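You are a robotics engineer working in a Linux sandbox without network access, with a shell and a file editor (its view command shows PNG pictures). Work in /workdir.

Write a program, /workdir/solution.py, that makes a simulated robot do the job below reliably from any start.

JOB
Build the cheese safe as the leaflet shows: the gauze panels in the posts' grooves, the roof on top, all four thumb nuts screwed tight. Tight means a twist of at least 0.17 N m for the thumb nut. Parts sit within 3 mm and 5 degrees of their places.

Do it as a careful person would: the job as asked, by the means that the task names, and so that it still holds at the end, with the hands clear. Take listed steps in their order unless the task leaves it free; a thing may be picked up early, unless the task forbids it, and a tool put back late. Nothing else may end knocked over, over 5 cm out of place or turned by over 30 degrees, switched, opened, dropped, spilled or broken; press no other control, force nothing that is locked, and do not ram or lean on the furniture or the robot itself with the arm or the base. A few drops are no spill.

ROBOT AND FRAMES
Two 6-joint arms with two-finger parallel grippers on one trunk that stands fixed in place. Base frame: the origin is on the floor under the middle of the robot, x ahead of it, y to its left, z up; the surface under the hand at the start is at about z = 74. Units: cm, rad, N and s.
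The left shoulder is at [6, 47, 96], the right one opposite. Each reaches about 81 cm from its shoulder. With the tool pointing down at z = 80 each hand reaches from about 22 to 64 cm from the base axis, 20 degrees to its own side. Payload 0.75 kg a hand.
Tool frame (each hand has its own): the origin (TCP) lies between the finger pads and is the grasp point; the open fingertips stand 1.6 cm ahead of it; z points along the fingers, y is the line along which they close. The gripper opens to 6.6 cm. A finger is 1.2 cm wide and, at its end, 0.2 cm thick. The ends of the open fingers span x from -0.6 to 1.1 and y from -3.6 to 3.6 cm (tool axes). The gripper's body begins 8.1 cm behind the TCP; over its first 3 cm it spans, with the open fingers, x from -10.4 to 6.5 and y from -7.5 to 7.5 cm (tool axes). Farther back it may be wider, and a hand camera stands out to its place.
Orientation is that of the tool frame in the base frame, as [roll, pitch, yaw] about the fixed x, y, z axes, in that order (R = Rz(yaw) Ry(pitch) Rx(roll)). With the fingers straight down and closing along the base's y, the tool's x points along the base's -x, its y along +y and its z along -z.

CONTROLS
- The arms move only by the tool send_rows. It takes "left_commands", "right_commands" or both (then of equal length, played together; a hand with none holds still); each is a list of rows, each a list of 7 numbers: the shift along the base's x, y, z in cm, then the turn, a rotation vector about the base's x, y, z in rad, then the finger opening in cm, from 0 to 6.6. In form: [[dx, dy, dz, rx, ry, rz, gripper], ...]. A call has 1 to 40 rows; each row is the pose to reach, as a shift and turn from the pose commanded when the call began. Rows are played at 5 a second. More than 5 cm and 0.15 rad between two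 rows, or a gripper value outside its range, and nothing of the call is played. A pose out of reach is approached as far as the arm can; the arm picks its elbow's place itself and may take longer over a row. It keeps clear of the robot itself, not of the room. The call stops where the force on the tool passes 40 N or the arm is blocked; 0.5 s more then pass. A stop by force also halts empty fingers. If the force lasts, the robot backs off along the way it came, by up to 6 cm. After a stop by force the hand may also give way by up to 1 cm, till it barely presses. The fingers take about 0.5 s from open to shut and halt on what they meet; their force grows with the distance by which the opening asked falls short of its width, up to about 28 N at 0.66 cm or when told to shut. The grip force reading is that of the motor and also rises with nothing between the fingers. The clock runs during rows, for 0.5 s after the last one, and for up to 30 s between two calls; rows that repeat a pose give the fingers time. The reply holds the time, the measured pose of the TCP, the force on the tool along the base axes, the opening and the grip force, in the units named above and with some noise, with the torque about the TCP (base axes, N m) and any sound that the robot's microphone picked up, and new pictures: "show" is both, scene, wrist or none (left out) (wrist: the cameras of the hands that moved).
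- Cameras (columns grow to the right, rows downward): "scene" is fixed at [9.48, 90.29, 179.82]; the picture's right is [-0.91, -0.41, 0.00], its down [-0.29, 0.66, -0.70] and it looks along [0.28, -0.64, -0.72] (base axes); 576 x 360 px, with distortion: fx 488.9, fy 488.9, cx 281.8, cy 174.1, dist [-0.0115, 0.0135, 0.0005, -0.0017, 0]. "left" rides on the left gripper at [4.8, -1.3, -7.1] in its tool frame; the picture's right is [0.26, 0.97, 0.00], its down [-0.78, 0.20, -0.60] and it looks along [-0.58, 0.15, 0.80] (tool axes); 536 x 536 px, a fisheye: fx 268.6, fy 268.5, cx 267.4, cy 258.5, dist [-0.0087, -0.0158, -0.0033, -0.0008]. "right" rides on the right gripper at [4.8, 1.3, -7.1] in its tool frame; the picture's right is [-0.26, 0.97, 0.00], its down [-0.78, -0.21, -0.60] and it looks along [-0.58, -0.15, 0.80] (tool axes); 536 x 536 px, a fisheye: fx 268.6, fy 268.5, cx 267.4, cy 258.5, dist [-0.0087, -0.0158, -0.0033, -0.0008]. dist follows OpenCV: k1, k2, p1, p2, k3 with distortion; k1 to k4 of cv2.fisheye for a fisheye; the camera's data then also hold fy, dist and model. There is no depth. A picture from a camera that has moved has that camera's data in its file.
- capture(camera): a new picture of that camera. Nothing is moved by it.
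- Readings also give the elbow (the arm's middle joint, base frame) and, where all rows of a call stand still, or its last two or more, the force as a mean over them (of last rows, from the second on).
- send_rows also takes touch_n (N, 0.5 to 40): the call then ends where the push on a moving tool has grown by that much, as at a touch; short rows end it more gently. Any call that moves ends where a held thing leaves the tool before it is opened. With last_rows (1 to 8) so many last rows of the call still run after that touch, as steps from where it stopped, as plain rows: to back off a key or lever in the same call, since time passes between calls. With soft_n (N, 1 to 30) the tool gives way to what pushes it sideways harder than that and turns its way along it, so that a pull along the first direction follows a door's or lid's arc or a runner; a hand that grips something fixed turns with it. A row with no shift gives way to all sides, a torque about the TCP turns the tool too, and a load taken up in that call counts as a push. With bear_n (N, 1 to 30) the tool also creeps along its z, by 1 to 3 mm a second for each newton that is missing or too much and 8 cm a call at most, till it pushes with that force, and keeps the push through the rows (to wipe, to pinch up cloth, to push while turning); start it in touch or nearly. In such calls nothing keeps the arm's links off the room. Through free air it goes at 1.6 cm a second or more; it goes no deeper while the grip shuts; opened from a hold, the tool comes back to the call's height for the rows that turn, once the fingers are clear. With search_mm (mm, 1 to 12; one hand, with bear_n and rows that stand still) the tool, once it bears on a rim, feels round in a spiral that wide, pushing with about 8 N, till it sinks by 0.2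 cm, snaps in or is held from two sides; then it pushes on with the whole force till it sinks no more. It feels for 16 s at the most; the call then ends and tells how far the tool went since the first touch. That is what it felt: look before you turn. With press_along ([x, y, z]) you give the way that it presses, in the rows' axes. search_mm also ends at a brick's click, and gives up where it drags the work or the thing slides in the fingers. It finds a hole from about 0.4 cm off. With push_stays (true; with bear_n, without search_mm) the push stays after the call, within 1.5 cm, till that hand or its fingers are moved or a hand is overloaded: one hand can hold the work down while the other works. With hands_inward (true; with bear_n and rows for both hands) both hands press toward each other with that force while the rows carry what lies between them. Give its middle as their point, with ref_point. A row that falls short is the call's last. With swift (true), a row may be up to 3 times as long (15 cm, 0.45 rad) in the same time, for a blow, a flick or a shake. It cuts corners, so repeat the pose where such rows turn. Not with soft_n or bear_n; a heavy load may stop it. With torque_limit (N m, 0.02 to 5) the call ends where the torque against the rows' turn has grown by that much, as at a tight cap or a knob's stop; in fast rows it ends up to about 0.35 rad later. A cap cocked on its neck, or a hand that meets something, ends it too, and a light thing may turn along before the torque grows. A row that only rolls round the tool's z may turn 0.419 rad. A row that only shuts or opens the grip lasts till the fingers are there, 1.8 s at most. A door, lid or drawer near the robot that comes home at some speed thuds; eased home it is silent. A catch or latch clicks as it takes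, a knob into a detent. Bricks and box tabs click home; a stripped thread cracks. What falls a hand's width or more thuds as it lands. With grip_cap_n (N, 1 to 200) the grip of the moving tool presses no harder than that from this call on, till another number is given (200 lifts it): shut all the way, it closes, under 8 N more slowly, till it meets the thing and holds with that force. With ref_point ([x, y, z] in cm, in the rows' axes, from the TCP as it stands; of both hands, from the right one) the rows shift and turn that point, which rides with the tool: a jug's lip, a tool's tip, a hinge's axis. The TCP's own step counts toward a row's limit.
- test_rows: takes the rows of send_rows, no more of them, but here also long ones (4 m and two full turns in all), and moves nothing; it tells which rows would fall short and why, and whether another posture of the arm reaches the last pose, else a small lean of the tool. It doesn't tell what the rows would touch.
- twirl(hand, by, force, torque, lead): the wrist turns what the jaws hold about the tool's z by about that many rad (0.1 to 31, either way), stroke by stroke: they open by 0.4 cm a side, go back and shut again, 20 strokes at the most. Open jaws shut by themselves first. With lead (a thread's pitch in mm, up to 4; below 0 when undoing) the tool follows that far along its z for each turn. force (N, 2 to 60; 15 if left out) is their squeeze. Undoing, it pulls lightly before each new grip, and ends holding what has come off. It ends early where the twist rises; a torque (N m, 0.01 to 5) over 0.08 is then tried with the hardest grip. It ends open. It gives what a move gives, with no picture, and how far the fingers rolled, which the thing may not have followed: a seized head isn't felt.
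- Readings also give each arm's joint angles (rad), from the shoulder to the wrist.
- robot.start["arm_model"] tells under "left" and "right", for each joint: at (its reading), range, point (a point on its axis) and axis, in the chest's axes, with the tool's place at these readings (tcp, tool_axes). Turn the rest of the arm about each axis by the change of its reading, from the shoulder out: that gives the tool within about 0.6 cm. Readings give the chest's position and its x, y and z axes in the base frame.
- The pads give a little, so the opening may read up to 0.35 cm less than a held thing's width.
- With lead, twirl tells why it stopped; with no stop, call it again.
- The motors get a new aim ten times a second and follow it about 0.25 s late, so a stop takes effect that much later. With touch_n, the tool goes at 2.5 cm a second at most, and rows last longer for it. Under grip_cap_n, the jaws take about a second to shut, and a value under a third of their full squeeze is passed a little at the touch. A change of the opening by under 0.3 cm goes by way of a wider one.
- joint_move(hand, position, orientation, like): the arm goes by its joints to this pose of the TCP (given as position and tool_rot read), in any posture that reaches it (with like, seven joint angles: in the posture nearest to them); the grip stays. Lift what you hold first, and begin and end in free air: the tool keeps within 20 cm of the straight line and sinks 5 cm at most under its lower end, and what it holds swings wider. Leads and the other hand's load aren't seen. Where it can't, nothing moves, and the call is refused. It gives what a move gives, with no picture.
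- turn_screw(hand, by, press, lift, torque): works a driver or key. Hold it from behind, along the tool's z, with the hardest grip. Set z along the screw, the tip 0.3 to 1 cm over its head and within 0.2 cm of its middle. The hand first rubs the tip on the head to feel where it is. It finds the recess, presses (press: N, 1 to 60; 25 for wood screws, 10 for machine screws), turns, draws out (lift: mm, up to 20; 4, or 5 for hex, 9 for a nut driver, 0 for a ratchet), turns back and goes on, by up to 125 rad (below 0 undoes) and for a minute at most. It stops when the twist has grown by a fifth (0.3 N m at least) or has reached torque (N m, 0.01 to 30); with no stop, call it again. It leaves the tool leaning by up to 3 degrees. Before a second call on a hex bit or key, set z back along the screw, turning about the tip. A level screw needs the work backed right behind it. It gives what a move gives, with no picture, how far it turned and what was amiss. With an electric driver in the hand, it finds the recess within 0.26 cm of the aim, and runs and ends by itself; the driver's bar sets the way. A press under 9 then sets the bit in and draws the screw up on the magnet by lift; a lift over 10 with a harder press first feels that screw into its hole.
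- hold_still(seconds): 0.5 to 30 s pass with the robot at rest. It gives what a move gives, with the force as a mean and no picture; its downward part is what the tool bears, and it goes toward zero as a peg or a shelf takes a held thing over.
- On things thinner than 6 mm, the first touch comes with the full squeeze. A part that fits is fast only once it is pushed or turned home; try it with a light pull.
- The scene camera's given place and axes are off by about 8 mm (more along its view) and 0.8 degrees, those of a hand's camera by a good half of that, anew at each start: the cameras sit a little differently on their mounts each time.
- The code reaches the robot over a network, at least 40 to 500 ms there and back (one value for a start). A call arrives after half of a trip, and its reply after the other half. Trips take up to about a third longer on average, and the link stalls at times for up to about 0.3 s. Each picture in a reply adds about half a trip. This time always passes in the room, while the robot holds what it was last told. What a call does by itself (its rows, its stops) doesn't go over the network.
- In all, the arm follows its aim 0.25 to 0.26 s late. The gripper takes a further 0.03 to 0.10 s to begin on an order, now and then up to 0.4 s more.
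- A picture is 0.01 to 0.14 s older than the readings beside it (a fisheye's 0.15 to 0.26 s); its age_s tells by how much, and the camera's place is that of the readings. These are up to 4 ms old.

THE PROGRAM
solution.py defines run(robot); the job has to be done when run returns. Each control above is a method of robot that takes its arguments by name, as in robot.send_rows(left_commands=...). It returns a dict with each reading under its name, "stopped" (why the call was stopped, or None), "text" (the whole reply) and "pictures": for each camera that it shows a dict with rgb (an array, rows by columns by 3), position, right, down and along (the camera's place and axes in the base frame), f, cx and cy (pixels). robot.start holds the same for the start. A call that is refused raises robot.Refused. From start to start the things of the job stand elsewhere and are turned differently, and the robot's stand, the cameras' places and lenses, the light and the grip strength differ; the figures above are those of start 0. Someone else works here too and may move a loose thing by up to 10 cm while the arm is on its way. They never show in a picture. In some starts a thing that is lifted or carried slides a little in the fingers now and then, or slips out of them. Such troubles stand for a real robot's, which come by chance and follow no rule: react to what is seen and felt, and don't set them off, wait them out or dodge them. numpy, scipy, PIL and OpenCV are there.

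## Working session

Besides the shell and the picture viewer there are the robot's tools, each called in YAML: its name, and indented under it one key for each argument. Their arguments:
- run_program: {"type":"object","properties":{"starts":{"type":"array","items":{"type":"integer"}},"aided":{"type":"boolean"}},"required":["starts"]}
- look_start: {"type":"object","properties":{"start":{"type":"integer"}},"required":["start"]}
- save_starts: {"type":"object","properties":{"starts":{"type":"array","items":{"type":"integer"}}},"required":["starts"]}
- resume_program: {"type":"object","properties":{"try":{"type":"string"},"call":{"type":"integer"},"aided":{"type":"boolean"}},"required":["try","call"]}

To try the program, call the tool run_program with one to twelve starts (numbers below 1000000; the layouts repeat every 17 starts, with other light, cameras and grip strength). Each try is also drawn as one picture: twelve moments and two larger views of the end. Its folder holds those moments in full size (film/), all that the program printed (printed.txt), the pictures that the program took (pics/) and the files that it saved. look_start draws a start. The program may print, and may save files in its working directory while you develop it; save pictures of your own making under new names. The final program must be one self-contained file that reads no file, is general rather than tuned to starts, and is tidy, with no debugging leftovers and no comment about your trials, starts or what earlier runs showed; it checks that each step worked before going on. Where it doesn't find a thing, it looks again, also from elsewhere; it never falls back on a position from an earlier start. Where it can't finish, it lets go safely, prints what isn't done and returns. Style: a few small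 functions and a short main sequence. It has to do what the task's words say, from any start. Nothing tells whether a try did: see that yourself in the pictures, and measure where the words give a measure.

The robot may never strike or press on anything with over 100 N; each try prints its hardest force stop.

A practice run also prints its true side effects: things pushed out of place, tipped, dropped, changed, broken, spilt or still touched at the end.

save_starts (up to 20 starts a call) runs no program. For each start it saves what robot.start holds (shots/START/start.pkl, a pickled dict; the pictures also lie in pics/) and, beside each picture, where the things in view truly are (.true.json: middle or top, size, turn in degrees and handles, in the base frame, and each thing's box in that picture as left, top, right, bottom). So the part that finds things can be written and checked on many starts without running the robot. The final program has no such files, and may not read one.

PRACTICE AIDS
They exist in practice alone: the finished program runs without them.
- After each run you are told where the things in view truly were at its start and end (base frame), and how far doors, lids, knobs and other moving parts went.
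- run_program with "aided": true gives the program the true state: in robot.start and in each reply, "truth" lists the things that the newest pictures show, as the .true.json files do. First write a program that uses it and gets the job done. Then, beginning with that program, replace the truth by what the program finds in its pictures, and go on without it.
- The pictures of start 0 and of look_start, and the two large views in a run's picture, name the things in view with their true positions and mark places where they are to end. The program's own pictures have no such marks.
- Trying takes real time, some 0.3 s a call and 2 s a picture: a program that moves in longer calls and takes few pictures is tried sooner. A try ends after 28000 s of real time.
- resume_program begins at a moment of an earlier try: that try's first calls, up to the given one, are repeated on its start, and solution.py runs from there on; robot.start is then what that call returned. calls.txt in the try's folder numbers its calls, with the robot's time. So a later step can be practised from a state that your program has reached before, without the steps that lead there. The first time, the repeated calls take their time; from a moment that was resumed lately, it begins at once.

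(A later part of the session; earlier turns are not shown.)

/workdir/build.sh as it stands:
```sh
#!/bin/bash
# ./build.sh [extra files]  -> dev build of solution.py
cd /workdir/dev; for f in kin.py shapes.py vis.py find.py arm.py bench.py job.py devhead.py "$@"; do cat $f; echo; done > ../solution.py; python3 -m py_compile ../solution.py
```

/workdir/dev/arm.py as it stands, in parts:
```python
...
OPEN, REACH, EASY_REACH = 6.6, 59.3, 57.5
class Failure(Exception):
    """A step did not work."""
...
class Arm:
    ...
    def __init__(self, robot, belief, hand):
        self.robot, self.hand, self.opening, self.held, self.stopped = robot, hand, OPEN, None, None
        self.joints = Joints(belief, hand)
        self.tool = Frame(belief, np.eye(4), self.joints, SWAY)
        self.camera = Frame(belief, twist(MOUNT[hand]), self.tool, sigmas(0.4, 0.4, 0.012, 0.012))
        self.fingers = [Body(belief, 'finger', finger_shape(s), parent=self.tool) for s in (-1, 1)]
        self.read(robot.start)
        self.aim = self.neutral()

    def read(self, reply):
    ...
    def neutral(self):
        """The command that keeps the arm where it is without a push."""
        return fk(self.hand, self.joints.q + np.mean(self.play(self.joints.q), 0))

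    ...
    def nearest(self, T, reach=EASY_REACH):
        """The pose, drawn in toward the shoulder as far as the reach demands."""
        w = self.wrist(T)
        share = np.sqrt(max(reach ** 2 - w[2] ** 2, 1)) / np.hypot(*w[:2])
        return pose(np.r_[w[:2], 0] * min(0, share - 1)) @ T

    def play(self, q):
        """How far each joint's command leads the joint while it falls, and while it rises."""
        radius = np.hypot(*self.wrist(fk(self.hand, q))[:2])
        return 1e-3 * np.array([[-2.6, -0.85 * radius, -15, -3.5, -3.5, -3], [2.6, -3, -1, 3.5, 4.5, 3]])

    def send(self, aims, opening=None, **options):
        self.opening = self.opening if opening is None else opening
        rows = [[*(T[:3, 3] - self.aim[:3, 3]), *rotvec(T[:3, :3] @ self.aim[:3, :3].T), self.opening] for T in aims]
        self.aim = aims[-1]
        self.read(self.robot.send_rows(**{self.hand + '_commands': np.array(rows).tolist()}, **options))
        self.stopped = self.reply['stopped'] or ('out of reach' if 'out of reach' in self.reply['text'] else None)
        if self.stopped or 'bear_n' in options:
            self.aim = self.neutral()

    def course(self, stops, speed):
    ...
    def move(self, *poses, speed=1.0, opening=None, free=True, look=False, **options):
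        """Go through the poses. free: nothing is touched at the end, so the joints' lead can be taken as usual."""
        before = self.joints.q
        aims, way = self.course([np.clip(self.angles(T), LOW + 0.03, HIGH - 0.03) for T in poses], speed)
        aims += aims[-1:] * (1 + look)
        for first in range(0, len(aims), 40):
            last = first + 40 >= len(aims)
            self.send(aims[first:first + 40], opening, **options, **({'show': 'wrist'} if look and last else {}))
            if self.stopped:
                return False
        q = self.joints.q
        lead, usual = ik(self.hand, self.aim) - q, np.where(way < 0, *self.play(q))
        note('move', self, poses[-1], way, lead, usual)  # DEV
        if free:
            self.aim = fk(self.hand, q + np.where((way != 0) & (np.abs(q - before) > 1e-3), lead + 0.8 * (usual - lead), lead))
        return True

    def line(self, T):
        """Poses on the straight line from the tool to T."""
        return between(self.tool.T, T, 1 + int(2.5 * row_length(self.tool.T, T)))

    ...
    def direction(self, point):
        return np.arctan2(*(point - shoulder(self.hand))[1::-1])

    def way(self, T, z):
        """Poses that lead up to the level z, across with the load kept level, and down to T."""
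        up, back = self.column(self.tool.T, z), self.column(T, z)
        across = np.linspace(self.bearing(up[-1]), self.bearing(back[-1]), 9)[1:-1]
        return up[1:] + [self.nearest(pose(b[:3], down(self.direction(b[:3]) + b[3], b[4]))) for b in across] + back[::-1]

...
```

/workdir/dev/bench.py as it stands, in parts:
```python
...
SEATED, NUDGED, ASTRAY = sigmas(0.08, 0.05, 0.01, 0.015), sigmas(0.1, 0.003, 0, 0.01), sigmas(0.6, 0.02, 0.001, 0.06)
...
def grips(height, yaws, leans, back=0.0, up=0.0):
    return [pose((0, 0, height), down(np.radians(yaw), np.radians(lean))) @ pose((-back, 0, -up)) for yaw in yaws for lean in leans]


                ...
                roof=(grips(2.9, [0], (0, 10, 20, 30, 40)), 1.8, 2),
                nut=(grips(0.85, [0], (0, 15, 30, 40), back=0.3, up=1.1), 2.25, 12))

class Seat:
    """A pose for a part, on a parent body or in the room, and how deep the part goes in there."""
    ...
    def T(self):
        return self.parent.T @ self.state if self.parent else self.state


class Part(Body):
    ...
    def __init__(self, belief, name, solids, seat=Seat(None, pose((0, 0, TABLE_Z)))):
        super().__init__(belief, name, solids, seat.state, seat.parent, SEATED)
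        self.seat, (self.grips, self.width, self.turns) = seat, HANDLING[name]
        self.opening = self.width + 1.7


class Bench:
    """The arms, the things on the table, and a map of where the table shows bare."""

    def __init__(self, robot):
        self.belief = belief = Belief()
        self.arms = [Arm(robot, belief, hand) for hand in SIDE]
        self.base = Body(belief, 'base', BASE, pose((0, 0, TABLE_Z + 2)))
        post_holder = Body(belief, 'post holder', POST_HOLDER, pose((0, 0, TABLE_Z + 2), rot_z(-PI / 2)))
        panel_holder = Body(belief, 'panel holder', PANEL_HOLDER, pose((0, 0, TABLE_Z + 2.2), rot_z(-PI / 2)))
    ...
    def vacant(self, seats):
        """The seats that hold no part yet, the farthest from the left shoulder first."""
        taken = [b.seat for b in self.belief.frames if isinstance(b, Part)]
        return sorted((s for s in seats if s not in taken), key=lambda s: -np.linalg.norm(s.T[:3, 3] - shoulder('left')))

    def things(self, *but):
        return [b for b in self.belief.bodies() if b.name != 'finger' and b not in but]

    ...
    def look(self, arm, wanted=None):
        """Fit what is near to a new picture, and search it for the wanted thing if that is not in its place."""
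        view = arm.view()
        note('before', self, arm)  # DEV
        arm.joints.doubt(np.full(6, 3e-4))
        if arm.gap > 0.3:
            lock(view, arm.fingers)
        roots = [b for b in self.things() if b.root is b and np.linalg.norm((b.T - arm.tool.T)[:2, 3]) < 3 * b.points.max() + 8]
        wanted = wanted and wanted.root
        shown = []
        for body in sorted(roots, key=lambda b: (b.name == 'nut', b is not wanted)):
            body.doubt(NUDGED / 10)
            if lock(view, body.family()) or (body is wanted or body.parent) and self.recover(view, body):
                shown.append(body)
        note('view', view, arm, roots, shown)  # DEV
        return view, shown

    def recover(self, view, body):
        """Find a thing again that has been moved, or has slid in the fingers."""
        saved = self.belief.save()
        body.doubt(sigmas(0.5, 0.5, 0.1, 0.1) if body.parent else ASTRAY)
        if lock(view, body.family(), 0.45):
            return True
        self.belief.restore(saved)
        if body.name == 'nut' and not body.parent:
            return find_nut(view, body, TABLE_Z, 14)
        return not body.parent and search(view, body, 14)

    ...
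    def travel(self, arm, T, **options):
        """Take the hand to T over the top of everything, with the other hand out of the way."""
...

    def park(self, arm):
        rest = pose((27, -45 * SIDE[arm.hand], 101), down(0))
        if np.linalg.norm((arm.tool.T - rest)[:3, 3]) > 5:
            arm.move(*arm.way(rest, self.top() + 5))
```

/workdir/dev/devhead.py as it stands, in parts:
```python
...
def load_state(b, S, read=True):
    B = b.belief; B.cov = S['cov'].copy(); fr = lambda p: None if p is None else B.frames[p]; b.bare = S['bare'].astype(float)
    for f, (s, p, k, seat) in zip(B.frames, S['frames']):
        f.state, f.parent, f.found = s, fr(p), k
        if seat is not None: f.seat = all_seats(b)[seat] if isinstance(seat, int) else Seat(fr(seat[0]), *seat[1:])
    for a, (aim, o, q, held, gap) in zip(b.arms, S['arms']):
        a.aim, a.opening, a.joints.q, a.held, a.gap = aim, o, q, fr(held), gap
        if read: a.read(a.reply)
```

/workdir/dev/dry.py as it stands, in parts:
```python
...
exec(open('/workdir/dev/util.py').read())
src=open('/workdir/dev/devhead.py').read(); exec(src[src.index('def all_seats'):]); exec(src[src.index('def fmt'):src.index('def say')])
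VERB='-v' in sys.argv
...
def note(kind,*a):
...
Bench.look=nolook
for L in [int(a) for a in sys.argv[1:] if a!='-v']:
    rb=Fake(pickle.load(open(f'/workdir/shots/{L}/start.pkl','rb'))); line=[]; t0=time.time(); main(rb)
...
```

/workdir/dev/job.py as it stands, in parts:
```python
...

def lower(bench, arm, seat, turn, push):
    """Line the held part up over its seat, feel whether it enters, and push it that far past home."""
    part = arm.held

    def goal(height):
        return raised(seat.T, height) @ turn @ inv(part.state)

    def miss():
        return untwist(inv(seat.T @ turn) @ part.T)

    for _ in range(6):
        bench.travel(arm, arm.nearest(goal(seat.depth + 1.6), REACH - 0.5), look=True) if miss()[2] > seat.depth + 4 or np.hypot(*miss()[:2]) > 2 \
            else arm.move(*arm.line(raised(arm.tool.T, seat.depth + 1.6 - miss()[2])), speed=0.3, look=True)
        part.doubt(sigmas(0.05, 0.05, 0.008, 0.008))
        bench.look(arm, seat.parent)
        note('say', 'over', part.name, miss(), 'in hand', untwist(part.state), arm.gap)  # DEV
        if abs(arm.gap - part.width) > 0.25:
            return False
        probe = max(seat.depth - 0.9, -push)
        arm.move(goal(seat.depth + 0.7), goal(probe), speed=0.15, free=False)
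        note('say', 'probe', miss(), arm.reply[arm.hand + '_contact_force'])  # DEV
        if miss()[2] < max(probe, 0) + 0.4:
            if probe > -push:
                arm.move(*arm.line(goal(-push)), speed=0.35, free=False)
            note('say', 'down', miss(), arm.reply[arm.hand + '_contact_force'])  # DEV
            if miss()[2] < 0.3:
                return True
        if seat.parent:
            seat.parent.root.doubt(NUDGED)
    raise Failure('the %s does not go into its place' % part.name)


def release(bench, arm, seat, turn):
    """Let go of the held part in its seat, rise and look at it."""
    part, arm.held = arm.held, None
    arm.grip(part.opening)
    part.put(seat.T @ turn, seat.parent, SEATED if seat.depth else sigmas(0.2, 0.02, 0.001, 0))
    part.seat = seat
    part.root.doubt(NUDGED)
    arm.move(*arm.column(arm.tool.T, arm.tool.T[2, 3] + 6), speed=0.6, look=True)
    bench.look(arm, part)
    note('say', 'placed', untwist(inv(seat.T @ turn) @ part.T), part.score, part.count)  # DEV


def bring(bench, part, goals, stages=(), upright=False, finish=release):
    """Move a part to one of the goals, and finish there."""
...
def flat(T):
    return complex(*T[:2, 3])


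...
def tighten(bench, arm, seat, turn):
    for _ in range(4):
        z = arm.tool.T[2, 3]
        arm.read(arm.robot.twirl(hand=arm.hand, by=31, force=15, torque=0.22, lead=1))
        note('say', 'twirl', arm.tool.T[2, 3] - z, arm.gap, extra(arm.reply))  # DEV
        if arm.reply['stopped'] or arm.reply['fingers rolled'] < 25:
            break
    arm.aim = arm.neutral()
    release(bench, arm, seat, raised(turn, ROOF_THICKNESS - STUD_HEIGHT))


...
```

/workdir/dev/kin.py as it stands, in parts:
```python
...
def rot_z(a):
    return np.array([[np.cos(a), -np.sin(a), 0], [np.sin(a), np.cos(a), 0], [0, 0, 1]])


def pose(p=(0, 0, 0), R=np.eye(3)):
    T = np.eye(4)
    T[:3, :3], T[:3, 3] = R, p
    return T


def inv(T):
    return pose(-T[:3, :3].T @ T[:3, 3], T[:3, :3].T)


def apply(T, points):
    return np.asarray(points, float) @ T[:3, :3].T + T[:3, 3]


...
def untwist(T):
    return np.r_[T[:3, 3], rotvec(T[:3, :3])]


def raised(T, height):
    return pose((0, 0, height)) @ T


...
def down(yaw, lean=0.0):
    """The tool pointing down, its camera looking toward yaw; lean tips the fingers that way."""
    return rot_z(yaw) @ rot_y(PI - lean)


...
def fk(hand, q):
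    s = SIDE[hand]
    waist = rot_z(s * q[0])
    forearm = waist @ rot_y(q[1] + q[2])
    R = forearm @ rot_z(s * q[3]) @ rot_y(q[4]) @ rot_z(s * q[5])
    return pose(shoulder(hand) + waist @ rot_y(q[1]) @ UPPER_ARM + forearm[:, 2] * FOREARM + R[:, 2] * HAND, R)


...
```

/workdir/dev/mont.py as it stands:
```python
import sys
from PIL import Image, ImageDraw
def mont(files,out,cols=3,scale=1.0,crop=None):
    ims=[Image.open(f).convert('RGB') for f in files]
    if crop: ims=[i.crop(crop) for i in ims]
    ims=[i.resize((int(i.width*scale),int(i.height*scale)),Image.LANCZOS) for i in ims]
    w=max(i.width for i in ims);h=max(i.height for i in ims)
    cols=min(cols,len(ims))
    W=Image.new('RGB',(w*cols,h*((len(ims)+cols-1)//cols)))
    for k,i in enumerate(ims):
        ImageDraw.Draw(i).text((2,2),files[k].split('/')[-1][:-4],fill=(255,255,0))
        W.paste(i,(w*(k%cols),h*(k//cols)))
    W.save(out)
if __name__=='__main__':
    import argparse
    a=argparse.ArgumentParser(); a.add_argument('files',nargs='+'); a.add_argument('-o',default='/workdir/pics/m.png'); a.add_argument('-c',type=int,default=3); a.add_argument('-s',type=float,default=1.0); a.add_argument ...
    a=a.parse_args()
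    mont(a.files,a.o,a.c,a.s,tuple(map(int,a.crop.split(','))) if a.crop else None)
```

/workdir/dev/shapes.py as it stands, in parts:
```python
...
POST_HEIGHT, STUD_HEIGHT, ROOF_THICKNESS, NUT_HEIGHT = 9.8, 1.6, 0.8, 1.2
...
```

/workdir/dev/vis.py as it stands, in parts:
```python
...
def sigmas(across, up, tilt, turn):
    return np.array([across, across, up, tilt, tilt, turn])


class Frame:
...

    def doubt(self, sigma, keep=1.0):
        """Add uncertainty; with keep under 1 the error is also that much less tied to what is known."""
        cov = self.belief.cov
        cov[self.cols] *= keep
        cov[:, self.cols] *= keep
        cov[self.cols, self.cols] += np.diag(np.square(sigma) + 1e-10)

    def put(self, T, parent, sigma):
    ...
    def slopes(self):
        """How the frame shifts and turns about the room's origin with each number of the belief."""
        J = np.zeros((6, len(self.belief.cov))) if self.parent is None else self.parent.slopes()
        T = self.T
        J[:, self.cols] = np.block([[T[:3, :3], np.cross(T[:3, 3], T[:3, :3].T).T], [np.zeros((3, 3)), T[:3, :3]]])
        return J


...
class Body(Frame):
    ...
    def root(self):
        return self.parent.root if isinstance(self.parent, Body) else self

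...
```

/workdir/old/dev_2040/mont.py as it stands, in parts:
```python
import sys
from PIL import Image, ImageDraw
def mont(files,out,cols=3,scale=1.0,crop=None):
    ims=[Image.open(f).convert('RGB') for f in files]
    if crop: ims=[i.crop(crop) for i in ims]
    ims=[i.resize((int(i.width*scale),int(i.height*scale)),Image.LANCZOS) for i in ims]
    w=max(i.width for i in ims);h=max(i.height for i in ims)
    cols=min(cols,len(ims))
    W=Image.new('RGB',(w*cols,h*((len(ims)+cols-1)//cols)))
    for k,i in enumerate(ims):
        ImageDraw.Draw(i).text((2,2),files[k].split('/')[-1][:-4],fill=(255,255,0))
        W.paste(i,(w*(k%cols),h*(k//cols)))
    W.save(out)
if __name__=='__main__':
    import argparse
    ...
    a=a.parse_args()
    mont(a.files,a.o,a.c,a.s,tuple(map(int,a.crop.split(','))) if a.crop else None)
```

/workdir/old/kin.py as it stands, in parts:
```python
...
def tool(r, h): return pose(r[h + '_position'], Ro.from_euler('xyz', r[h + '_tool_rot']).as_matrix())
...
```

```bash
cd /workdir; python3 - <<'E'
import re
def sub(f,a,b,n=1):
    s=open(f).read(); assert a in s,(f,a); open(f,'w').write(s.replace(a,b) if n==0 else s.replace(a,b,n))
# --- arm: lead model and slow learning
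sub('dev/arm.py','''        return 1e-3 * np.array([[-2.6, -0.85 * radius, -15, -3.5, -3.5, -3], [2.6, -3, -1, 3.5, 4.5, 3]])''',
'''        return 1e-3 * np.array([[-1.8, -4 - 0.85 * radius, -11.5, -1.9, -4, -2.8], [1.8, 4 - 0.2 * radius, 2.2, 1.9, 4, 2.8]])''')
sub('dev/arm.py','''        self.read(robot.start)
        self.aim = self.neutral()
''','''        self.read(robot.start)
        self.aim, self.samples = self.neutral(), 0
''')
sub('dev/arm.py','''        if self.stopped or 'bear_n' in options:
            self.aim = self.neutral()
''','''        if self.stopped or 'bear_n' in options:
            self.aim, self.samples = self.neutral(), 0
''')
sub('dev/arm.py','''            self.aim = fk(self.hand, q + np.where((way != 0) & (np.abs(q - before) > 1e-3), lead + 0.8 * (usual - lead), lead))
''','''            self.samples += 1
            gain = max(1 / self.samples, 0.15) * (way != 0) * (np.abs(q - before) > 3e-3)
            self.aim = fk(self.hand, q + lead + gain * (usual - lead))
''')
# --- doubt about another pose
sub('dev/vis.py','''    def doubt(self, sigma, keep=1.0):
        """Add uncertainty; with keep under 1 the error is also that much less tied to what is known."""
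        cov = self.belief.cov
        cov[self.cols] *= keep
        cov[:, self.cols] *= keep
        cov[self.cols, self.cols] += np.diag(np.square(sigma) + 1e-10)
''','''    def doubt(self, sigma, keep=1.0, about=np.eye(4)):
        """Add uncertainty about a pose in the frame; with keep under 1 the error is also less tied to what is known."""
        cov, spread = self.belief.cov, adjoint(about) * (sigma + 1e-5)
        cov[self.cols] *= keep
        cov[:, self.cols] *= keep
        cov[self.cols, self.cols] += spread @ spread.T
''')
sub('dev/vis.py','''        T = self.T
        J[:, self.cols] = np.block([[T[:3, :3], np.cross(T[:3, 3], T[:3, :3].T).T], [np.zeros((3, 3)), T[:3, :3]]])
''','''        J[:, self.cols] = adjoint(self.T)
''')
sub('dev/kin.py','''def raised(T, height):''','''def adjoint(T):
    """Carries a small shift and turn from the frame T into its parent's."""
    return np.block([[T[:3, :3], np.cross(T[:3, 3], T[:3, :3].T).T], [np.zeros((3, 3)), T[:3, :3]]])


def raised(T, height):''')
sub('dev/bench.py','''nut=(grips(0.85, [0], (0, 15, 30, 40), back=0.3, up=1.1), 2.25, 12))''','''nut=(grips(0.85, [0], [0], up=1.1) + grips(0.85, [0], (15, 30, 40), back=0.3, up=1.1), 2.25, 12))''')
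sub('dev/bench.py','''        self.opening = self.width + 1.7
''','''        self.opening = self.width + 1.7

    def loosen(self, shift, turn):
        """Allow for the part having slid and turned between the fingers."""
        self.doubt(np.array([shift, 0.02, shift, 0.005, turn, 0.005]), about=inv(self.state))

    def height(self, seat):
        """How far the highest corner of its foot is from home in the seat."""
        lowest = self.points[:, 2].min()
        return apply(inv(seat.T) @ self.T, self.points[self.points[:, 2] == lowest])[:, 2].max() - lowest
''')
sub('dev/bench.py','''        body.doubt(sigmas(0.5, 0.5, 0.1, 0.1) if body.parent else ASTRAY)
''','''        body.loosen(0.5, 0.2) if body.parent else body.doubt(ASTRAY)
''')
sub('dev/bench.py','''    def park(self, arm):''','''    def watch(self, worker, place):
        """The other hand, set to look at a place from its own side."""
        arm = next(other for other in self.arms if other is not worker)
        R = down(arm.direction(place), 0.25)
        post = pose(np.r_[place[:2] - 24 * rot_z(arm.direction(place))[:2, 0], 100], R)
        if np.linalg.norm((arm.tool.T - post)[:3, 3]) > 3:
            arm.move(*arm.way(post, 100), look=True)
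        return arm

    def park(self, arm):''')
sub('dev/bench.py','''        roots = [b for b in self.things() if b.root is b and np.linalg.norm((b.T - arm.tool.T)[:2, 3]) < 3 * b.points.max() + 8]
''','''        roots = [b for b in self.things() if b.root is b and np.linalg.norm((b.T - arm.tool.T)[:2, 3]) < 3 * b.points.max() + 8]
''')
s=open('dev/job.py').read()
a=s.index('def lower('); b=s.index('def release(')
s=s[:a]+'''def lower(bench, arm, seat, turn, push):
    """Line the held part up over its seat, see that it enters, and push it that far past home. False if it is lost."""
    part = arm.held

    def goal(height):
        return raised(seat.T, height) @ turn @ inv(part.state)

    def miss():
        return untwist(inv(seat.T @ turn) @ part.T)

    def observe(turned):
        part.loosen(0.05, turned)
        bench.look(arm, seat.parent)
        if part is bench.roof:
            bench.look(bench.watch(arm, seat.T[:3, 3]), seat.parent)
        note('say', 'at', part.name, miss(), part.height(seat), 'in hand', untwist(inv(part.state)), arm.gap, arm.reply[arm.hand + '_contact_force'])  # DEV

    def sinks(*heights, speed):
        arm.move(*map(goal, heights), speed=speed, free=False, look=True)
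        observe(0.08)
        return part.height(seat) < max(heights[-1], 0) + 0.4

    for _ in range(8):
        if np.hypot(*miss()[:2]) > 2:
            bench.travel(arm, arm.nearest(goal(seat.depth + 1.6), REACH - 0.5), look=True)
        else:
            arm.move(*arm.line(raised(arm.tool.T, seat.depth + 1.6 - miss()[2])), goal(seat.depth + 1.6), speed=0.3, look=True)
        observe(0.02)
        if abs(arm.gap - part.width) > 0.25:
            return False
        if np.hypot(*miss()[:2]) < 2:
            probe = max(seat.depth - 0.9, -push)
            if sinks(seat.depth + 0.7, probe, speed=0.15) and (probe == -push or sinks(*np.linspace(probe, -push, 5)[1:], speed=0.35)):
                return True
        if seat.parent:
            seat.parent.root.doubt(NUDGED)
    raise Failure('the %s does not go into its place' % part.name)


'''+s[b:]
s=s.replace("    arm.aim = arm.neutral()\n    release","    arm.aim, arm.samples = arm.neutral(), 0\n    release")
open('dev/job.py','w').write(s)
sub('dev/devhead.py',"        if read: a.read(a.reply)","        if read: a.read(a.reply); a.samples = 3")
E
cat > dev/x1.py <<'E'
RESUME='/workdir/runs/017_start52/state057.pkl'
def set_panels(bench): pass
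def set_nuts(bench): pass
E
./build.sh x1.py; python3 dev/dry.py 1
```

```text
1 (33,6,72 c10 e21) slideR0.00:0 (33,6,72 c9 e21) poL24:5 poL0:1 poL0:1 poL0:0 paL10:2 paL10:2 paL0:1 paL0:1 roR20:3 nuR0:7 nuR40*:41 nuL0:7 nuR15*:23 nuL0:7 nuR15*:23 nuL0:7 | t408 c155 v79 (np.float64(1.5), 'hand right c93 None') 5s
```

```bash
cd /workdir; cat > dev/x1.py <<'E'
RESUME='/workdir/runs/017_start52/state057.pkl'
def set_panels(bench): pass
def set_nuts(bench):
    stages = [Seat(bench.roof, pose((x, y, ROOF_THICKNESS))) for x in (-3.5, 3.5) for y in (-5.5, 5.5)]
    for stud in bench.vacant(bench.studs)[:1]:
        nut = min((n for n in bench.nuts if n.seat not in bench.studs), key=lambda n: abs(flat(n.T) - flat(stud.T)))
        bring(bench, nut, [stud], stages, upright=True, finish=tighten)
        note('state', bench)  # DEV
E
./build.sh x1.py
```

```text
(no output)
```

resume_program:
  try: "017_start52"
  call: 57
  aided: true

```text
start 52: the program ran to its end; ended at 318 s after 45 calls; force stops 0; side effects: cs roof is still touched; picture: runs/018_start52/film.png
truly, at the start (base frame, cm): cheese safe base middle [36.6, 3.5, 75.0], turned -128.0 degrees; corner post middle [51.5, 40.9, 81.0], turned -98.0 degrees; corner post middle [50.7, 35.5, 81.0], turned -98.0 degrees; corner post middle [49.9, 30.0, 81.0], turned -98.0 degrees; corner post middle [49.1, 24.6, 81.0], turned -98.0 degrees; short gauze panel middle [23.8, 34.9, 79.3], turned -101.0 degrees; long gauze panel middle [28.5, 34.0, 79.3], turned -101.0 degrees; short gauze panel middle [33.2, 33.1, 79.3], turned -101.0 degrees; long gauze panel middle [37.9, 32.2, 79.3], turned -101.0 degrees; cheese safe roof middle [37.0, -29.9, 75.9], turned -80.0 degrees; thumb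 nut middle [31.8, -50.8, 74.6], turned 3.0 degrees; thumb nut middle [42.4, -13.5, 74.6], turned 29.0 degrees; thumb nut middle [54.0, 0.6, 74.6], turned -80.0 degrees; thumb nut middle [53.9, -21.3, 74.6], turned -25.0 degrees; panel holder middle [30.9, 33.6, 75.1], turned -101.0 degrees; post holder middle [50.3, 32.8, 75.0], turned -98.0 degrees
truly, at the end (base frame, cm): cheese safe base middle [32.6, 6.7, 75.0], turned -108.0 degrees; corner post middle [35.8, 14.4, 77.2], turned 58.0 degrees; corner post middle [32.1, 15.4, 79.6], turned -108.0 degrees; corner post middle [23.7, 0.7, 81.0], turned -19.0 degrees; corner post middle [36.2, -3.4, 81.0], turned 72.0 degrees; short gauze panel middle [23.8, 34.9, 79.3], turned -101.0 degrees; long gauze panel middle [28.5, 34.0, 79.3], turned -101.0 degrees; short gauze panel middle [33.2, 33.1, 79.3], turned -101.0 degrees; long gauze panel middle [37.9, 32.2, 79.3], turned -101.0 degrees; cheese safe roof middle [26.5, -44.6, 100.4], turned -180.0 degrees; thumb nut middle [42.4, -13.5, 74.6], turned 29.0 degrees; thumb nut middle [54.0, 0.6, 74.6], turned -80.0 degrees; thumb nut middle [53.9, -21.3, 74.6], turned -25.0 degrees; panel holder middle [30.9, 33.6, 75.1], turned -101.0 degrees; post holder middle [50.3, 32.8, 75.0], turned -98.0 degrees
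Not done: the roof does not go into its place
calls 45 clock 318 real 282 in calls 248
```

```bash
cd /workdir; cat runs/018*/trace.txt | cut -c1-230; ls runs/018*
```

```text
c0 t0 STATE 0
c0 t0 STATE 0
c0 t0 STATE 0
c0 t0 route roof 3.32 right lean 20.00 [32.89  6.7  85.78] True
c2 t193   view r fing 0.98 (base:0.60/169 post:0.02/49 post:0.00/41 post:0.28/53) (roof:1.00/130)
c4 t197 pick roof right [0.06 0.11 0.12|-2 2 -1] 1.76
c6 t203   view r fing 1.00 LOST() LOST() LOST() (roof:0.54/72)
c7 t208   view l fing 1.00 LOST(base:0.55/114 post:0.12/33 post:0.13/71) (post holder:0.70/57) (panel holder:0.87/129 panel:0.79/154 panel:0.78/175 panel:0.71/132 panel:0.86/133) (roof:0.61/147)
c7 t208 at roof [-0.01 -0.12 2.70|6 -7 5] 2.83 in hand [0.10 0.10 2.74|3091 -3 -537] 1.76 [0.0, 1.2, 1.7]
c8 t212   view r fing 0.97 LOST() LOST() LOST() (roof:0.49/68)
c9 t213   view l fing 0.98 LOST(base:0.57/100 post:0.19/37 post:0.16/55) (post holder:0.71/59) (panel holder:0.86/127 panel:0.82/153 panel:0.85/174 panel:0.79/132 panel:0.86/137) (roof:0.63/126)
c9 t213 at roof [0.47 0.05 0.61|3 -149 -0] 2.22 in hand [0.11 0.09 2.75|3041 -5 -751] 1.76 [2.0, 3.7, 5.0]
c10 t218   view r fing 0.98 LOST() LOST() LOST() (roof:0.55/71)
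c11 t220   view l fing 0.99 (base:0.55/111 post:0.21/33 post:0.19/64) (post holder:0.73/60) (panel holder:0.85/126 panel:0.79/153 panel:0.85/174 panel:0.75/131 panel:0.86/137) (roof:0.65/140)
c11 t220 at roof [-0.00 0.26 2.53|3 -30 -15] 2.88 in hand [0.20 0.06 2.73|3035 -0 -771] 1.76 [7.6, 13.5, -5.5]
c12 t223   view r fing 1.00 LOST() LOST() LOST() (roof:0.52/73)
c13 t225   view l fing 0.98 (base:0.57/100 post:0.24/37 post:0.09/55) (post holder:0.73/60) (panel holder:0.86/125 panel:0.80/153 panel:0.80/174 panel:0.73/131 panel:0.84/137) (roof:0.53/125)
c13 t225 at roof [0.44 -0.04 0.69|5 -145 10] 2.27 in hand [0.22 0.08 2.72|2976 -9 -985] 1.76 [1.9, 4.0, 4.9]
c14 t230   view r fing 1.00 LOST() LOST() LOST() (roof:0.67/75)
c15 t232   view l fing 0.98 (base:0.54/112 post:0.21/33 post:0.11/57) (post holder:0.75/60) (panel holder:0.84/124 panel:0.82/153 panel:0.85/174 panel:0.75/132 panel:0.86/137) (roof:0.63/139)
c15 t232 at roof [0.02 -0.06 2.53|-0 -37 -6] 2.92 in hand [0.34 0.06 2.69|2964 -6 -1011] 1.76 [10.8, 20.2, -5.9]
c16 t236   view r fing 1.00 LOST() LOST() LOST() (roof:0.65/74)
c17 t238   view l fing 0.97 (base:0.59/105 post:0.31/32 post:0.15/53) (post holder:0.70/60) (panel holder:0.85/124 panel:0.83/153 panel:0.86/174 panel:0.73/132 panel:0.85/137) (roof:0.61/120)
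c17 t238 at roof [0.07 -0.07 0.54|-2 -9 2] 0.65 in hand [0.38 0.06 2.69|2962 -5 -1018] 1.76 [2.1, 3.6, 4.8]
c18 t241   view r fing 1.00 LOST() LOST() LOST() (roof:0.64/80)
c19 t243   view l fing 0.97 (base:0.60/97 post:0.21/39 post:0.14/58) (post holder:0.70/60) (panel holder:0.86/124 panel:0.81/153 panel:0.86/174 panel:0.79/132 panel:0.85/137) (roof:0.78/109)
c19 t243 at roof [0.16 -0.11 -0.28|-3 -80 3] 0.60 in hand [0.42 0.07 2.65|2924 -3 -1134] 1.76 [1.0, 4.4, 5.7]
c20 t248   view r fing 1.00 LOST() LOST() LOST() (roof:0.54/82)
c21 t250   view l fing 0.98 (base:0.59/113 post:0.27/30 post:0.11/57) (post holder:0.68/60) (panel holder:0.85/124 panel:0.79/153 panel:0.84/174 panel:0.76/132 panel:0.87/137) (roof:0.61/140)
c21 t250 at roof [0.15 -0.09 2.55|-1 -35 -1] 2.94 in hand [0.45 0.06 2.65|2910 0 -1165] 1.76 [10.1, 18.4, -6.2]
c22 t254   view r fing 1.00 LOST() LOST() LOST() (roof:0.60/82)
c23 t256   view l fing 0.97 (base:0.68/105 post:0.42/31 post:0.17/53) (post holder:0.72/60) (panel holder:0.85/124 panel:0.81/153 panel:0.84/174 panel:0.72/132 panel:0.89/137) (roof:0.71/117)
c23 t256 at roof [0.05 -0.07 0.68|-3 -4 5] 0.75 in hand [0.49 0.06 2.64|2908 -1 -1170] 1.76 [1.6, 2.8, 3.9]
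c24 t258   view r fing 1.00 LOST() LOST() LOST() (roof:0.61/88)
c25 t260   view l fing 0.97 (base:0.67/98 post:0.35/31 post:0.13/54) (post holder:0.73/60) (panel holder:0.85/125 panel:0.81/153 panel:0.84/174 panel:0.77/132 panel:0.89/137) (roof:0.80/115)
c25 t260 at roof [0.07 -0.06 -0.08|-5 -50 4] 0.50 in hand [0.55 0.07 2.62|2880 1 -1248] 1.76 [2.9, 2.8, 5.1]
c26 t264   view r fing 1.00 LOST() LOST() LOST() (roof:0.52/92)
c27 t266   view l fing 0.99 (base:0.65/112 post:0.28/29 post:0.11/57) (post holder:0.72/60) (panel holder:0.85/125 panel:0.82/153 panel:0.82/174 panel:0.75/132 panel:0.87/137) (roof:0.64/139)
c27 t266 at roof [0.07 -0.10 2.63|-1 -36 1] 3.03 in hand [0.54 0.06 2.62|2866 1 -1279] 1.76 [9.6, 16.5, -6.2]
c28 t269   view r fing 1.00 LOST() LOST() LOST() (roof:0.49/91)
c29 t271   view l fing 0.97 (base:0.73/105 post:0.35/31 post:0.17/52) (post holder:0.72/60) (panel holder:0.87/126 panel:0.84/153 panel:0.82/174 panel:0.75/132 panel:0.89/137) (roof:0.70/121)
c29 t271 at roof [0.09 -0.11 0.67|-1 -5 2] 0.73 in hand [0.57 0.06 2.62|2866 1 -1281] 1.76 [1.0, -1.1, 1.7]
c30 t274   view r fing 1.00 LOST() LOST() LOST(panel:0.27/11) (roof:0.56/98)
c31 t276   view l fing 0.96 (base:0.76/98 post:0.31/32 post:0.15/52) (post holder:0.68/60) (panel holder:0.86/126 panel:0.81/153 panel:0.86/174 panel:0.75/132 panel:0.86/137) (roof:0.80/119)
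c31 t276 at roof [0.01 -0.09 0.03|-3 -38 2] 0.46 in hand [0.61 0.06 2.59|2843 1 -1336] 1.76 [1.2, 0.2, 4.1]
c32 t279   view r fing 1.00 LOST() LOST() LOST() (roof:0.38/100)
c33 t281   view l fing 0.99 (base:0.66/114 post:0.22/32 post:0.13/62) (post holder:0.68/59) (panel holder:0.85/126 panel:0.83/153 panel:0.84/174 panel:0.80/132 panel:0.87/137) (roof:0.61/144)
c33 t281 at roof [0.13 -0.06 2.75|-2 -25 -1] 3.04 in hand [0.64 0.05 2.59|2829 4 -1361] 1.76 [10.3, 16.3, -8.7]
c34 t285   view r fing 1.00 LOST() LOST() LOST() (roof:0.36/170)
c35 t287   view l fing 0.96 (base:0.67/106 post:0.30/33 post:0.13/53) (post holder:0.69/59) (panel holder:0.84/126 panel:0.83/153 panel:0.86/174 panel:0.80/132 panel:0.88/137) (roof:0.71/125)
c35 t287 at roof [0.14 -0.08 0.90|9 -91 8] 1.95 in hand [0.71 0.06 2.60|2760 3 -1500] 1.76 [0.6, 0.6, 2.4]
c36 t290   view r fing 0.90 LOST() LOST() LOST() LOST(roof:0.11/179)
c37 t292   view l fing 0.99 (base:0.63/115 post:0.23/31 post:0.10/69) (post holder:0.68/59) (panel holder:0.84/126 panel:0.83/152 panel:0.86/174 panel:0.79/132 panel:0.88/137) (roof:0.58/143)
c37 t292 at roof [-0.01 0.05 2.88|5 1 -7] 2.93 in hand [0.73 0.06 2.59|2762 3 -1491] 1.76 [8.2, 14.5, -9.8]
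c38 t296   view r fing 0.85 LOST() LOST() LOST() (roof:0.47/73)
c39 t297   view l fing 0.96 (base:0.69/106 post:0.40/30 post:0.17/52) (post holder:0.69/59) (panel holder:0.85/126 panel:0.82/152 panel:0.86/174 panel:0.77/132 panel:0.90/136) (roof:0.63/124)
c39 t297 at roof [0.06 0.01 1.29|-6 -79 -0] 2.19 in hand [0.73 0.04 2.46|-2691 -12 1614] 1.76 [0.0, 2.5, 5.7]
c40 t301   view r fing 1.00 LOST() LOST() LOST() LOST(roof:0.23/91)
c41 t303   view l fing 0.99 (base:0.57/115 post:0.25/32 post:0.12/69) (post holder:0.73/60) (panel holder:0.84/126 panel:0.82/152 panel:0.86/173 panel:0.78/132 panel:0.89/136) (roof:0.62/145)
c41 t303 at roof [0.02 0.00 2.79|1 -17 2] 2.98 in hand [0.76 0.04 2.48|-2683 -11 1624] 1.76 [2.7, 6.7, 0.7]
c42 t306   view r fing 1.00 LOST() LOST() LOST() LOST(roof:0.22/85)
c43 t308   view l fing 0.97 (base:0.65/110 post:0.33/27 post:0.13/63) (post holder:0.71/59) (panel holder:0.84/126 panel:0.82/152 panel:0.86/173 panel:0.79/132 panel:0.88/136) (roof:0.64/137)
c43 t308 at roof [-0.33 0.11 2.26|-7 37 -6] 2.73 in hand [0.79 0.04 2.47|-2690 -11 1611] 1.76 [-1.1, -2.0, 11.9]
calls.txt
film
film.png
log.pkl
pics
printed.txt
solution.py
state000.pkl
trace.txt
v002.jpg
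v006.jpg
v007.jpg
v008.jpg
v009.jpg
v010.jpg
v011.jpg
v012.jpg
v013.jpg
v014.jpg
v015.jpg
v016.jpg
v017.jpg
v018.jpg
v019.jpg
v020.jpg
v021.jpg
v022.jpg
v023.jpg
v024.jpg
v025.jpg
v026.jpg
v027.jpg
v028.jpg
v029.jpg
v030.jpg
v031.jpg
v032.jpg
v033.jpg
v034.jpg
v035.jpg
v036.jpg
v037.jpg
v038.jpg
v039.jpg
v040.jpg
v041.jpg
v042.jpg
v043.jpg
```

View /workdir/runs/018_start52/film.png

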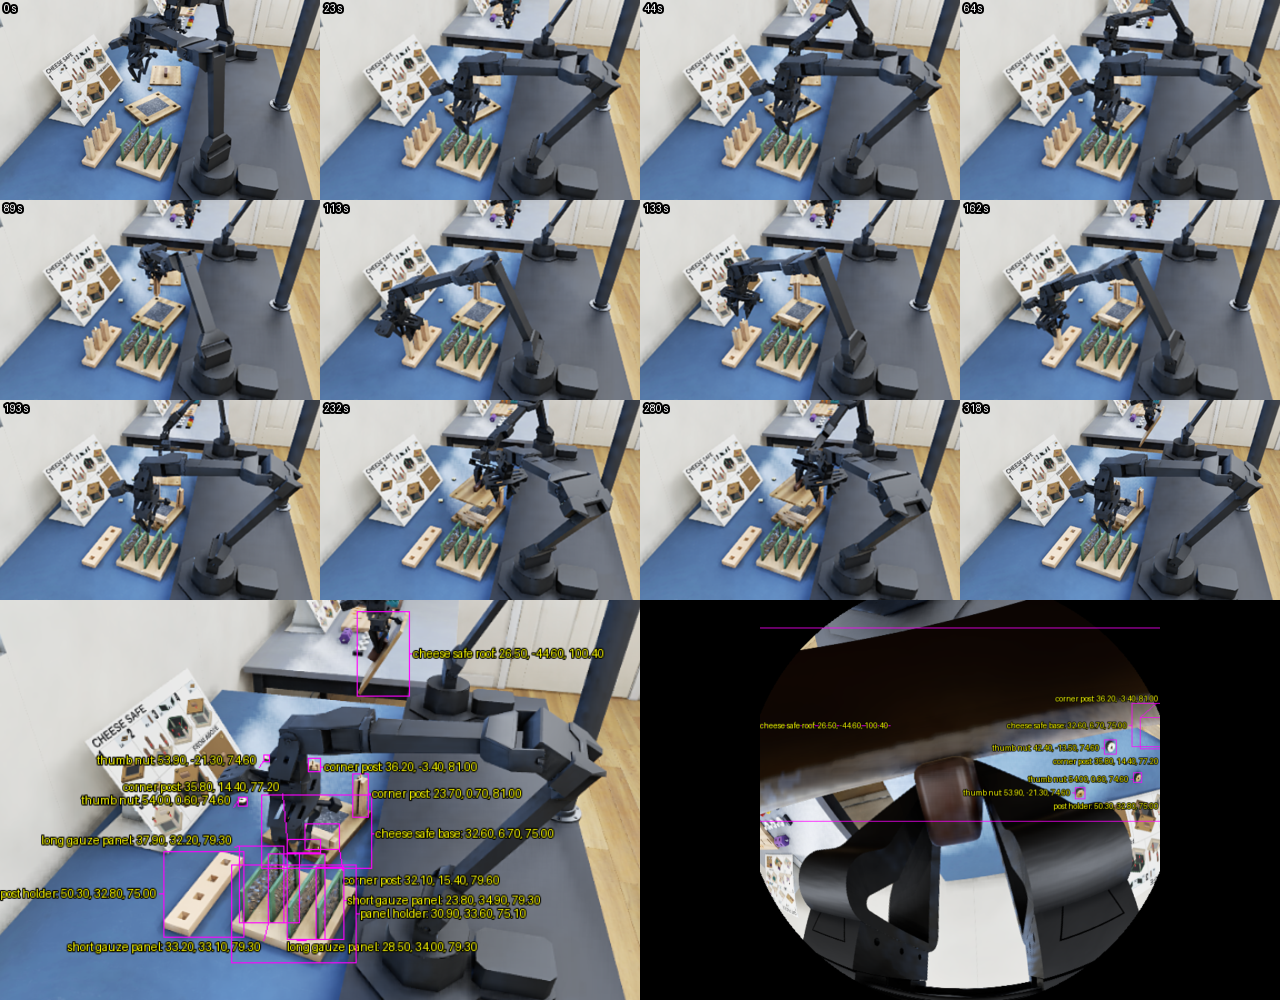

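```bash
cd /workdir; R=runs/018_start52; python3 dev/mont.py $R/v002.jpg $R/v007.jpg $R/v006.jpg $R/v019.jpg -c 2; ls $R/film; head -70 $R/calls.txt | tail -20; sed -n 50,60p runs/017*/calls.txt
```

```text
00_0s.png
01_23s.png
02_44s.png
03_64s.png
04_89s.png
05_113s.png
06_133s.png
07_162s.png
08_193s.png
09_232s.png
10_280s.png
11_318s.png
51 168.8 s send_rows
52 172.4 s send_rows
53 174.4 s send_rows
54 178.4 s send_rows
55 180.1 s send_rows
56 181.5 s send_rows
57 183.8 s send_rows
58 187.4 s send_rows
59 192.8 s send_rows
60 195.5 s send_rows
61 196.8 s send_rows
62 198.6 s send_rows
63 203.1 s send_rows
64 207.6 s send_rows
65 211.5 s send_rows
66 213.4 s send_rows
67 217.9 s send_rows
68 219.6 s send_rows
69 223.2 s send_rows
70 225.2 s send_rows
50 168.0 s send_rows
51 172.8 s send_rows
52 176.4 s send_rows
53 178.5 s send_rows
54 182.5 s send_rows
55 184.2 s send_rows
56 185.6 s send_rows
57 187.9 s send_rows
58 193.2 s send_rows
59 196.1 s send_rows
60 197.5 s send_rows
```

View /workdir/pics/m.png

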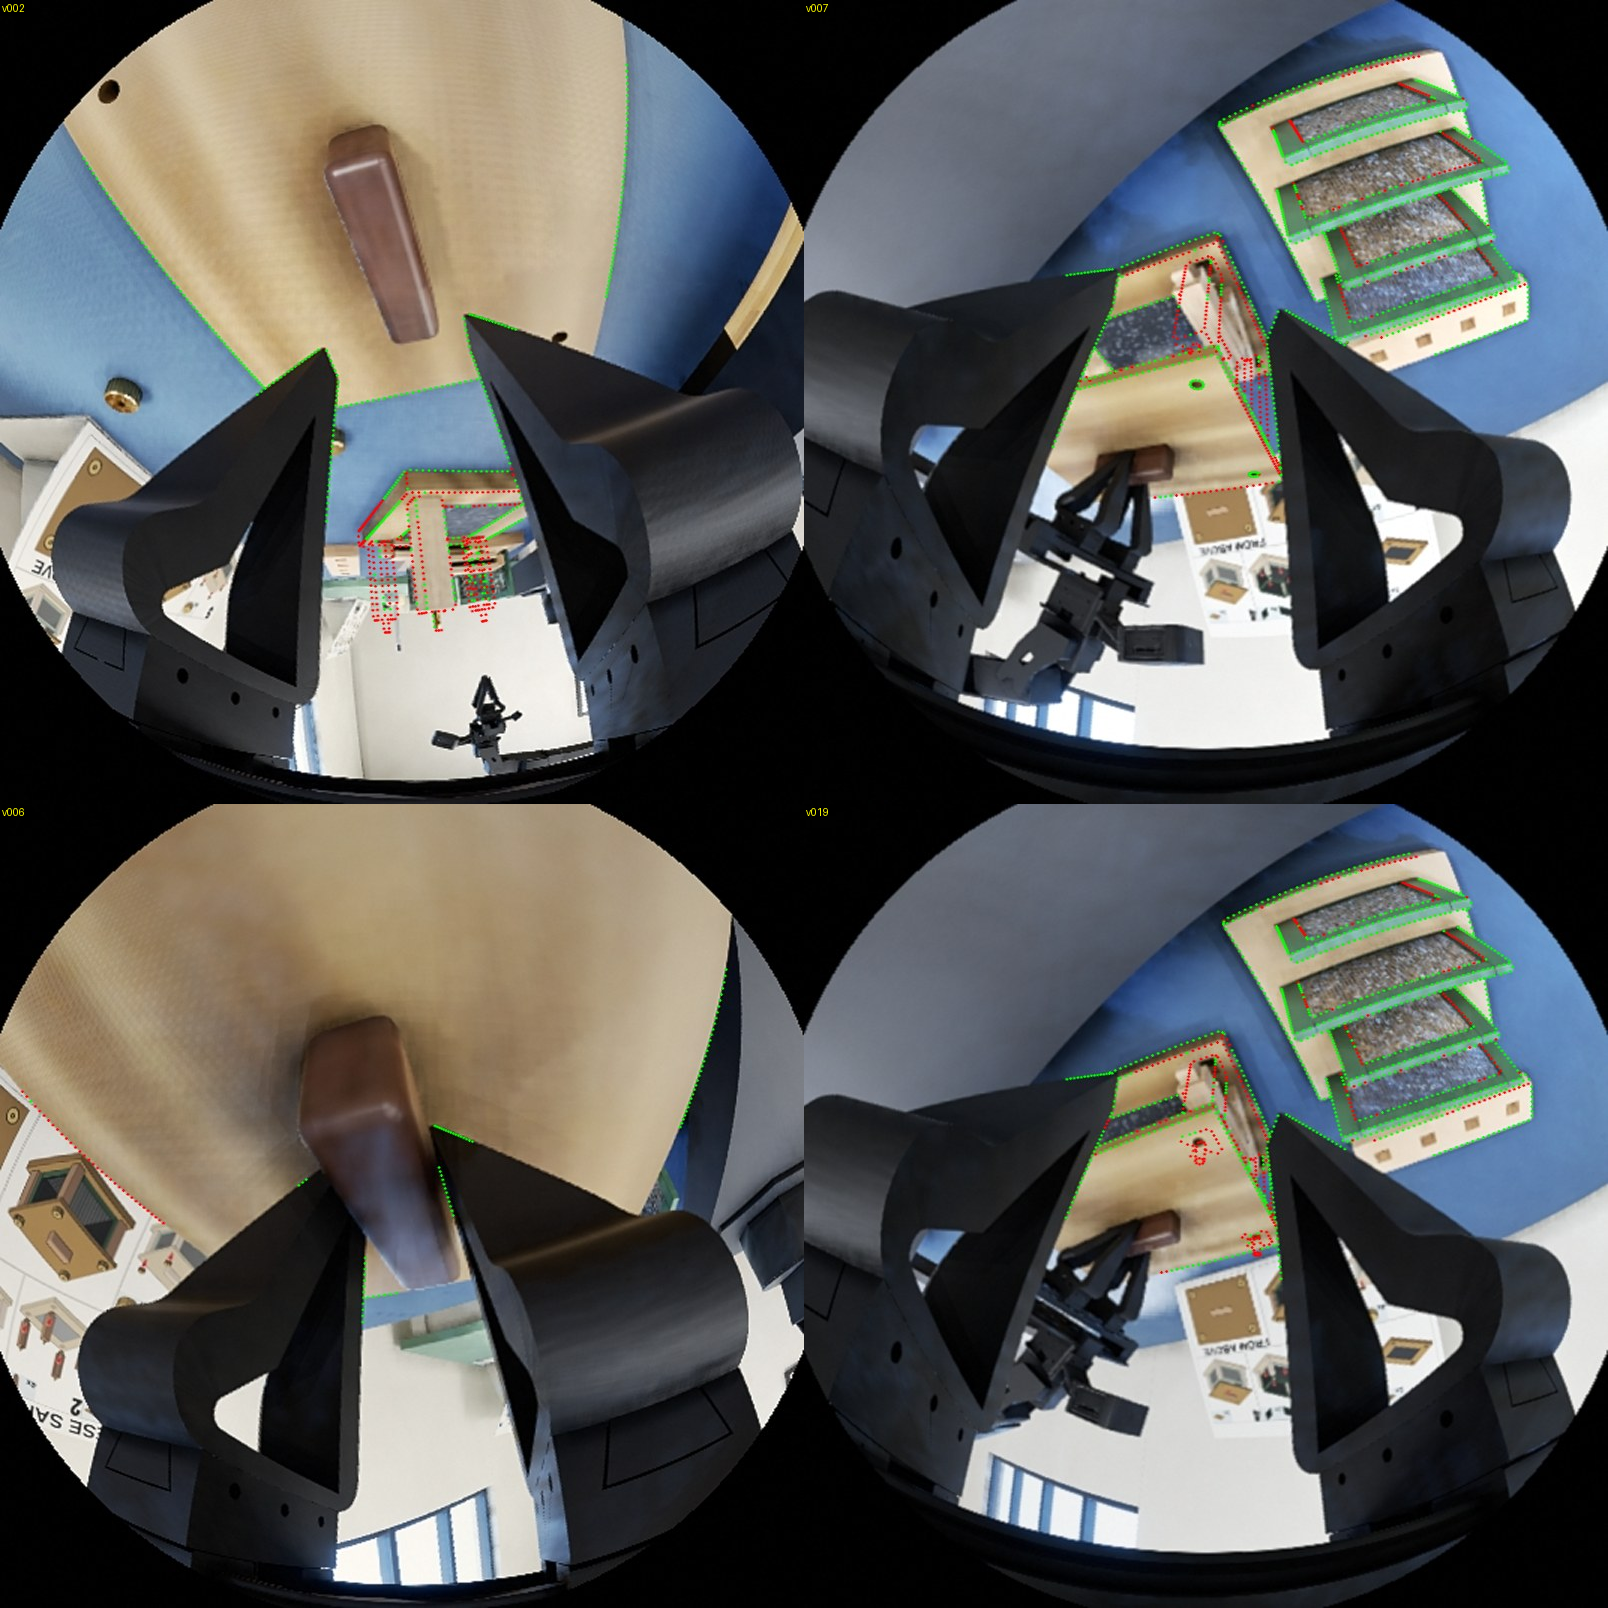

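```bash
cd /workdir; python3 - <<'E'
def sub(f,a,b,n=1):
    s=open(f).read(); assert a in s,(f,a); open(f,'w').write(s.replace(a,b) if n==0 else s.replace(a,b,n))
sub('dev/bench.py','''        R = down(arm.direction(place), 0.25)
        post = pose(np.r_[place[:2] - 24 * rot_z(arm.direction(place))[:2, 0], 100], R)
''','''        yaw = arm.direction(place)
        post = pose(np.r_[place[:2] - 21 * rot_z(yaw)[:2, 0], 102], down(yaw, 0.7))
''')
sub('dev/job.py',"'in hand', untwist(inv(part.state)), arm.gap,","'in hand', inv(part.state)[:3, 3], 'lean %.0f' % np.degrees(np.arccos(-part.state[2, 2])), arm.gap,")
E
./build.sh; python3 dev/dry.py 9
```

```text
9 (32,8,76 c16 e21) slideL0.00:1 (31,8,76 c13 e21) poL12:2 poL0:1 poL0:1 poL0:0 paL0:1 paL0:1 paL0:1 paL0:1 roR20:3 nuR30*:46 nuR0:24 nuR30*:28 nuL0:7 nuR30*:27 nuL0:7 nuR15*:23 nuL0:7 | t420 c163 v83 (np.float64(1.8), 'hand right c95 None') 5s
```

```bash
cd /workdir; python3 dev/dry.py 9 -v | grep site; sed 's/^for L in/place_base=lambda b:None\nfor L in/' dev/dry.py > /tmp/dry2.py; python3 /tmp/dry2.py 9 2 3 4
```

```text
0 site [31.754+8.44j] [75.779] 16.12 2140.60 edge 21.00 [2.114 0.    0.    0.   ] [0. 0. 0. 0.]
8 site [30.754+8.44j] [75.779] 13.18 13.21 edge 21.00 [0.864 0.    0.    0.   ] [0. 0. 0. 0.]
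9 poL12:2 poL0:1 poL0:1 poL0:0 paL0:1 paL0:1 paL0:1 paL0:1 roL40:14 nuR30*:33 nuL0:11 nuR30*:28 nuL0:7 nuR30*:28 nuL0:7 nuR30*:31 nuL0:7 | t406 c156 v80 (np.float64(1.7), 'hand right c85 None') 3s
Not done: the roof cannot be reached
2 poL24:5 poL0:1 poL0:1 poL0:0 paL20:6 paL0:1 paL0:1 paL0:1 roL40:165 | t199 c75 v40 (np.float64(1.0), 'hand left c45 None') 1s
Not done: the panel cannot be reached
3 poL24:8 poL0*:17 poR12:1 poL0:1 poL0:1 paL0:164 | t135 c50 v25 (np.float64(3.0), 'hand left c48 None') 1s
Not done: the panel cannot be reached
4 poL24*:49 poR36:26 poL12*:25 poL24:6 poL12:4 poL24:4 paL20:165 | t161 c58 v30 (np.float64(3.0), 'hand left c22 None') 2s
```

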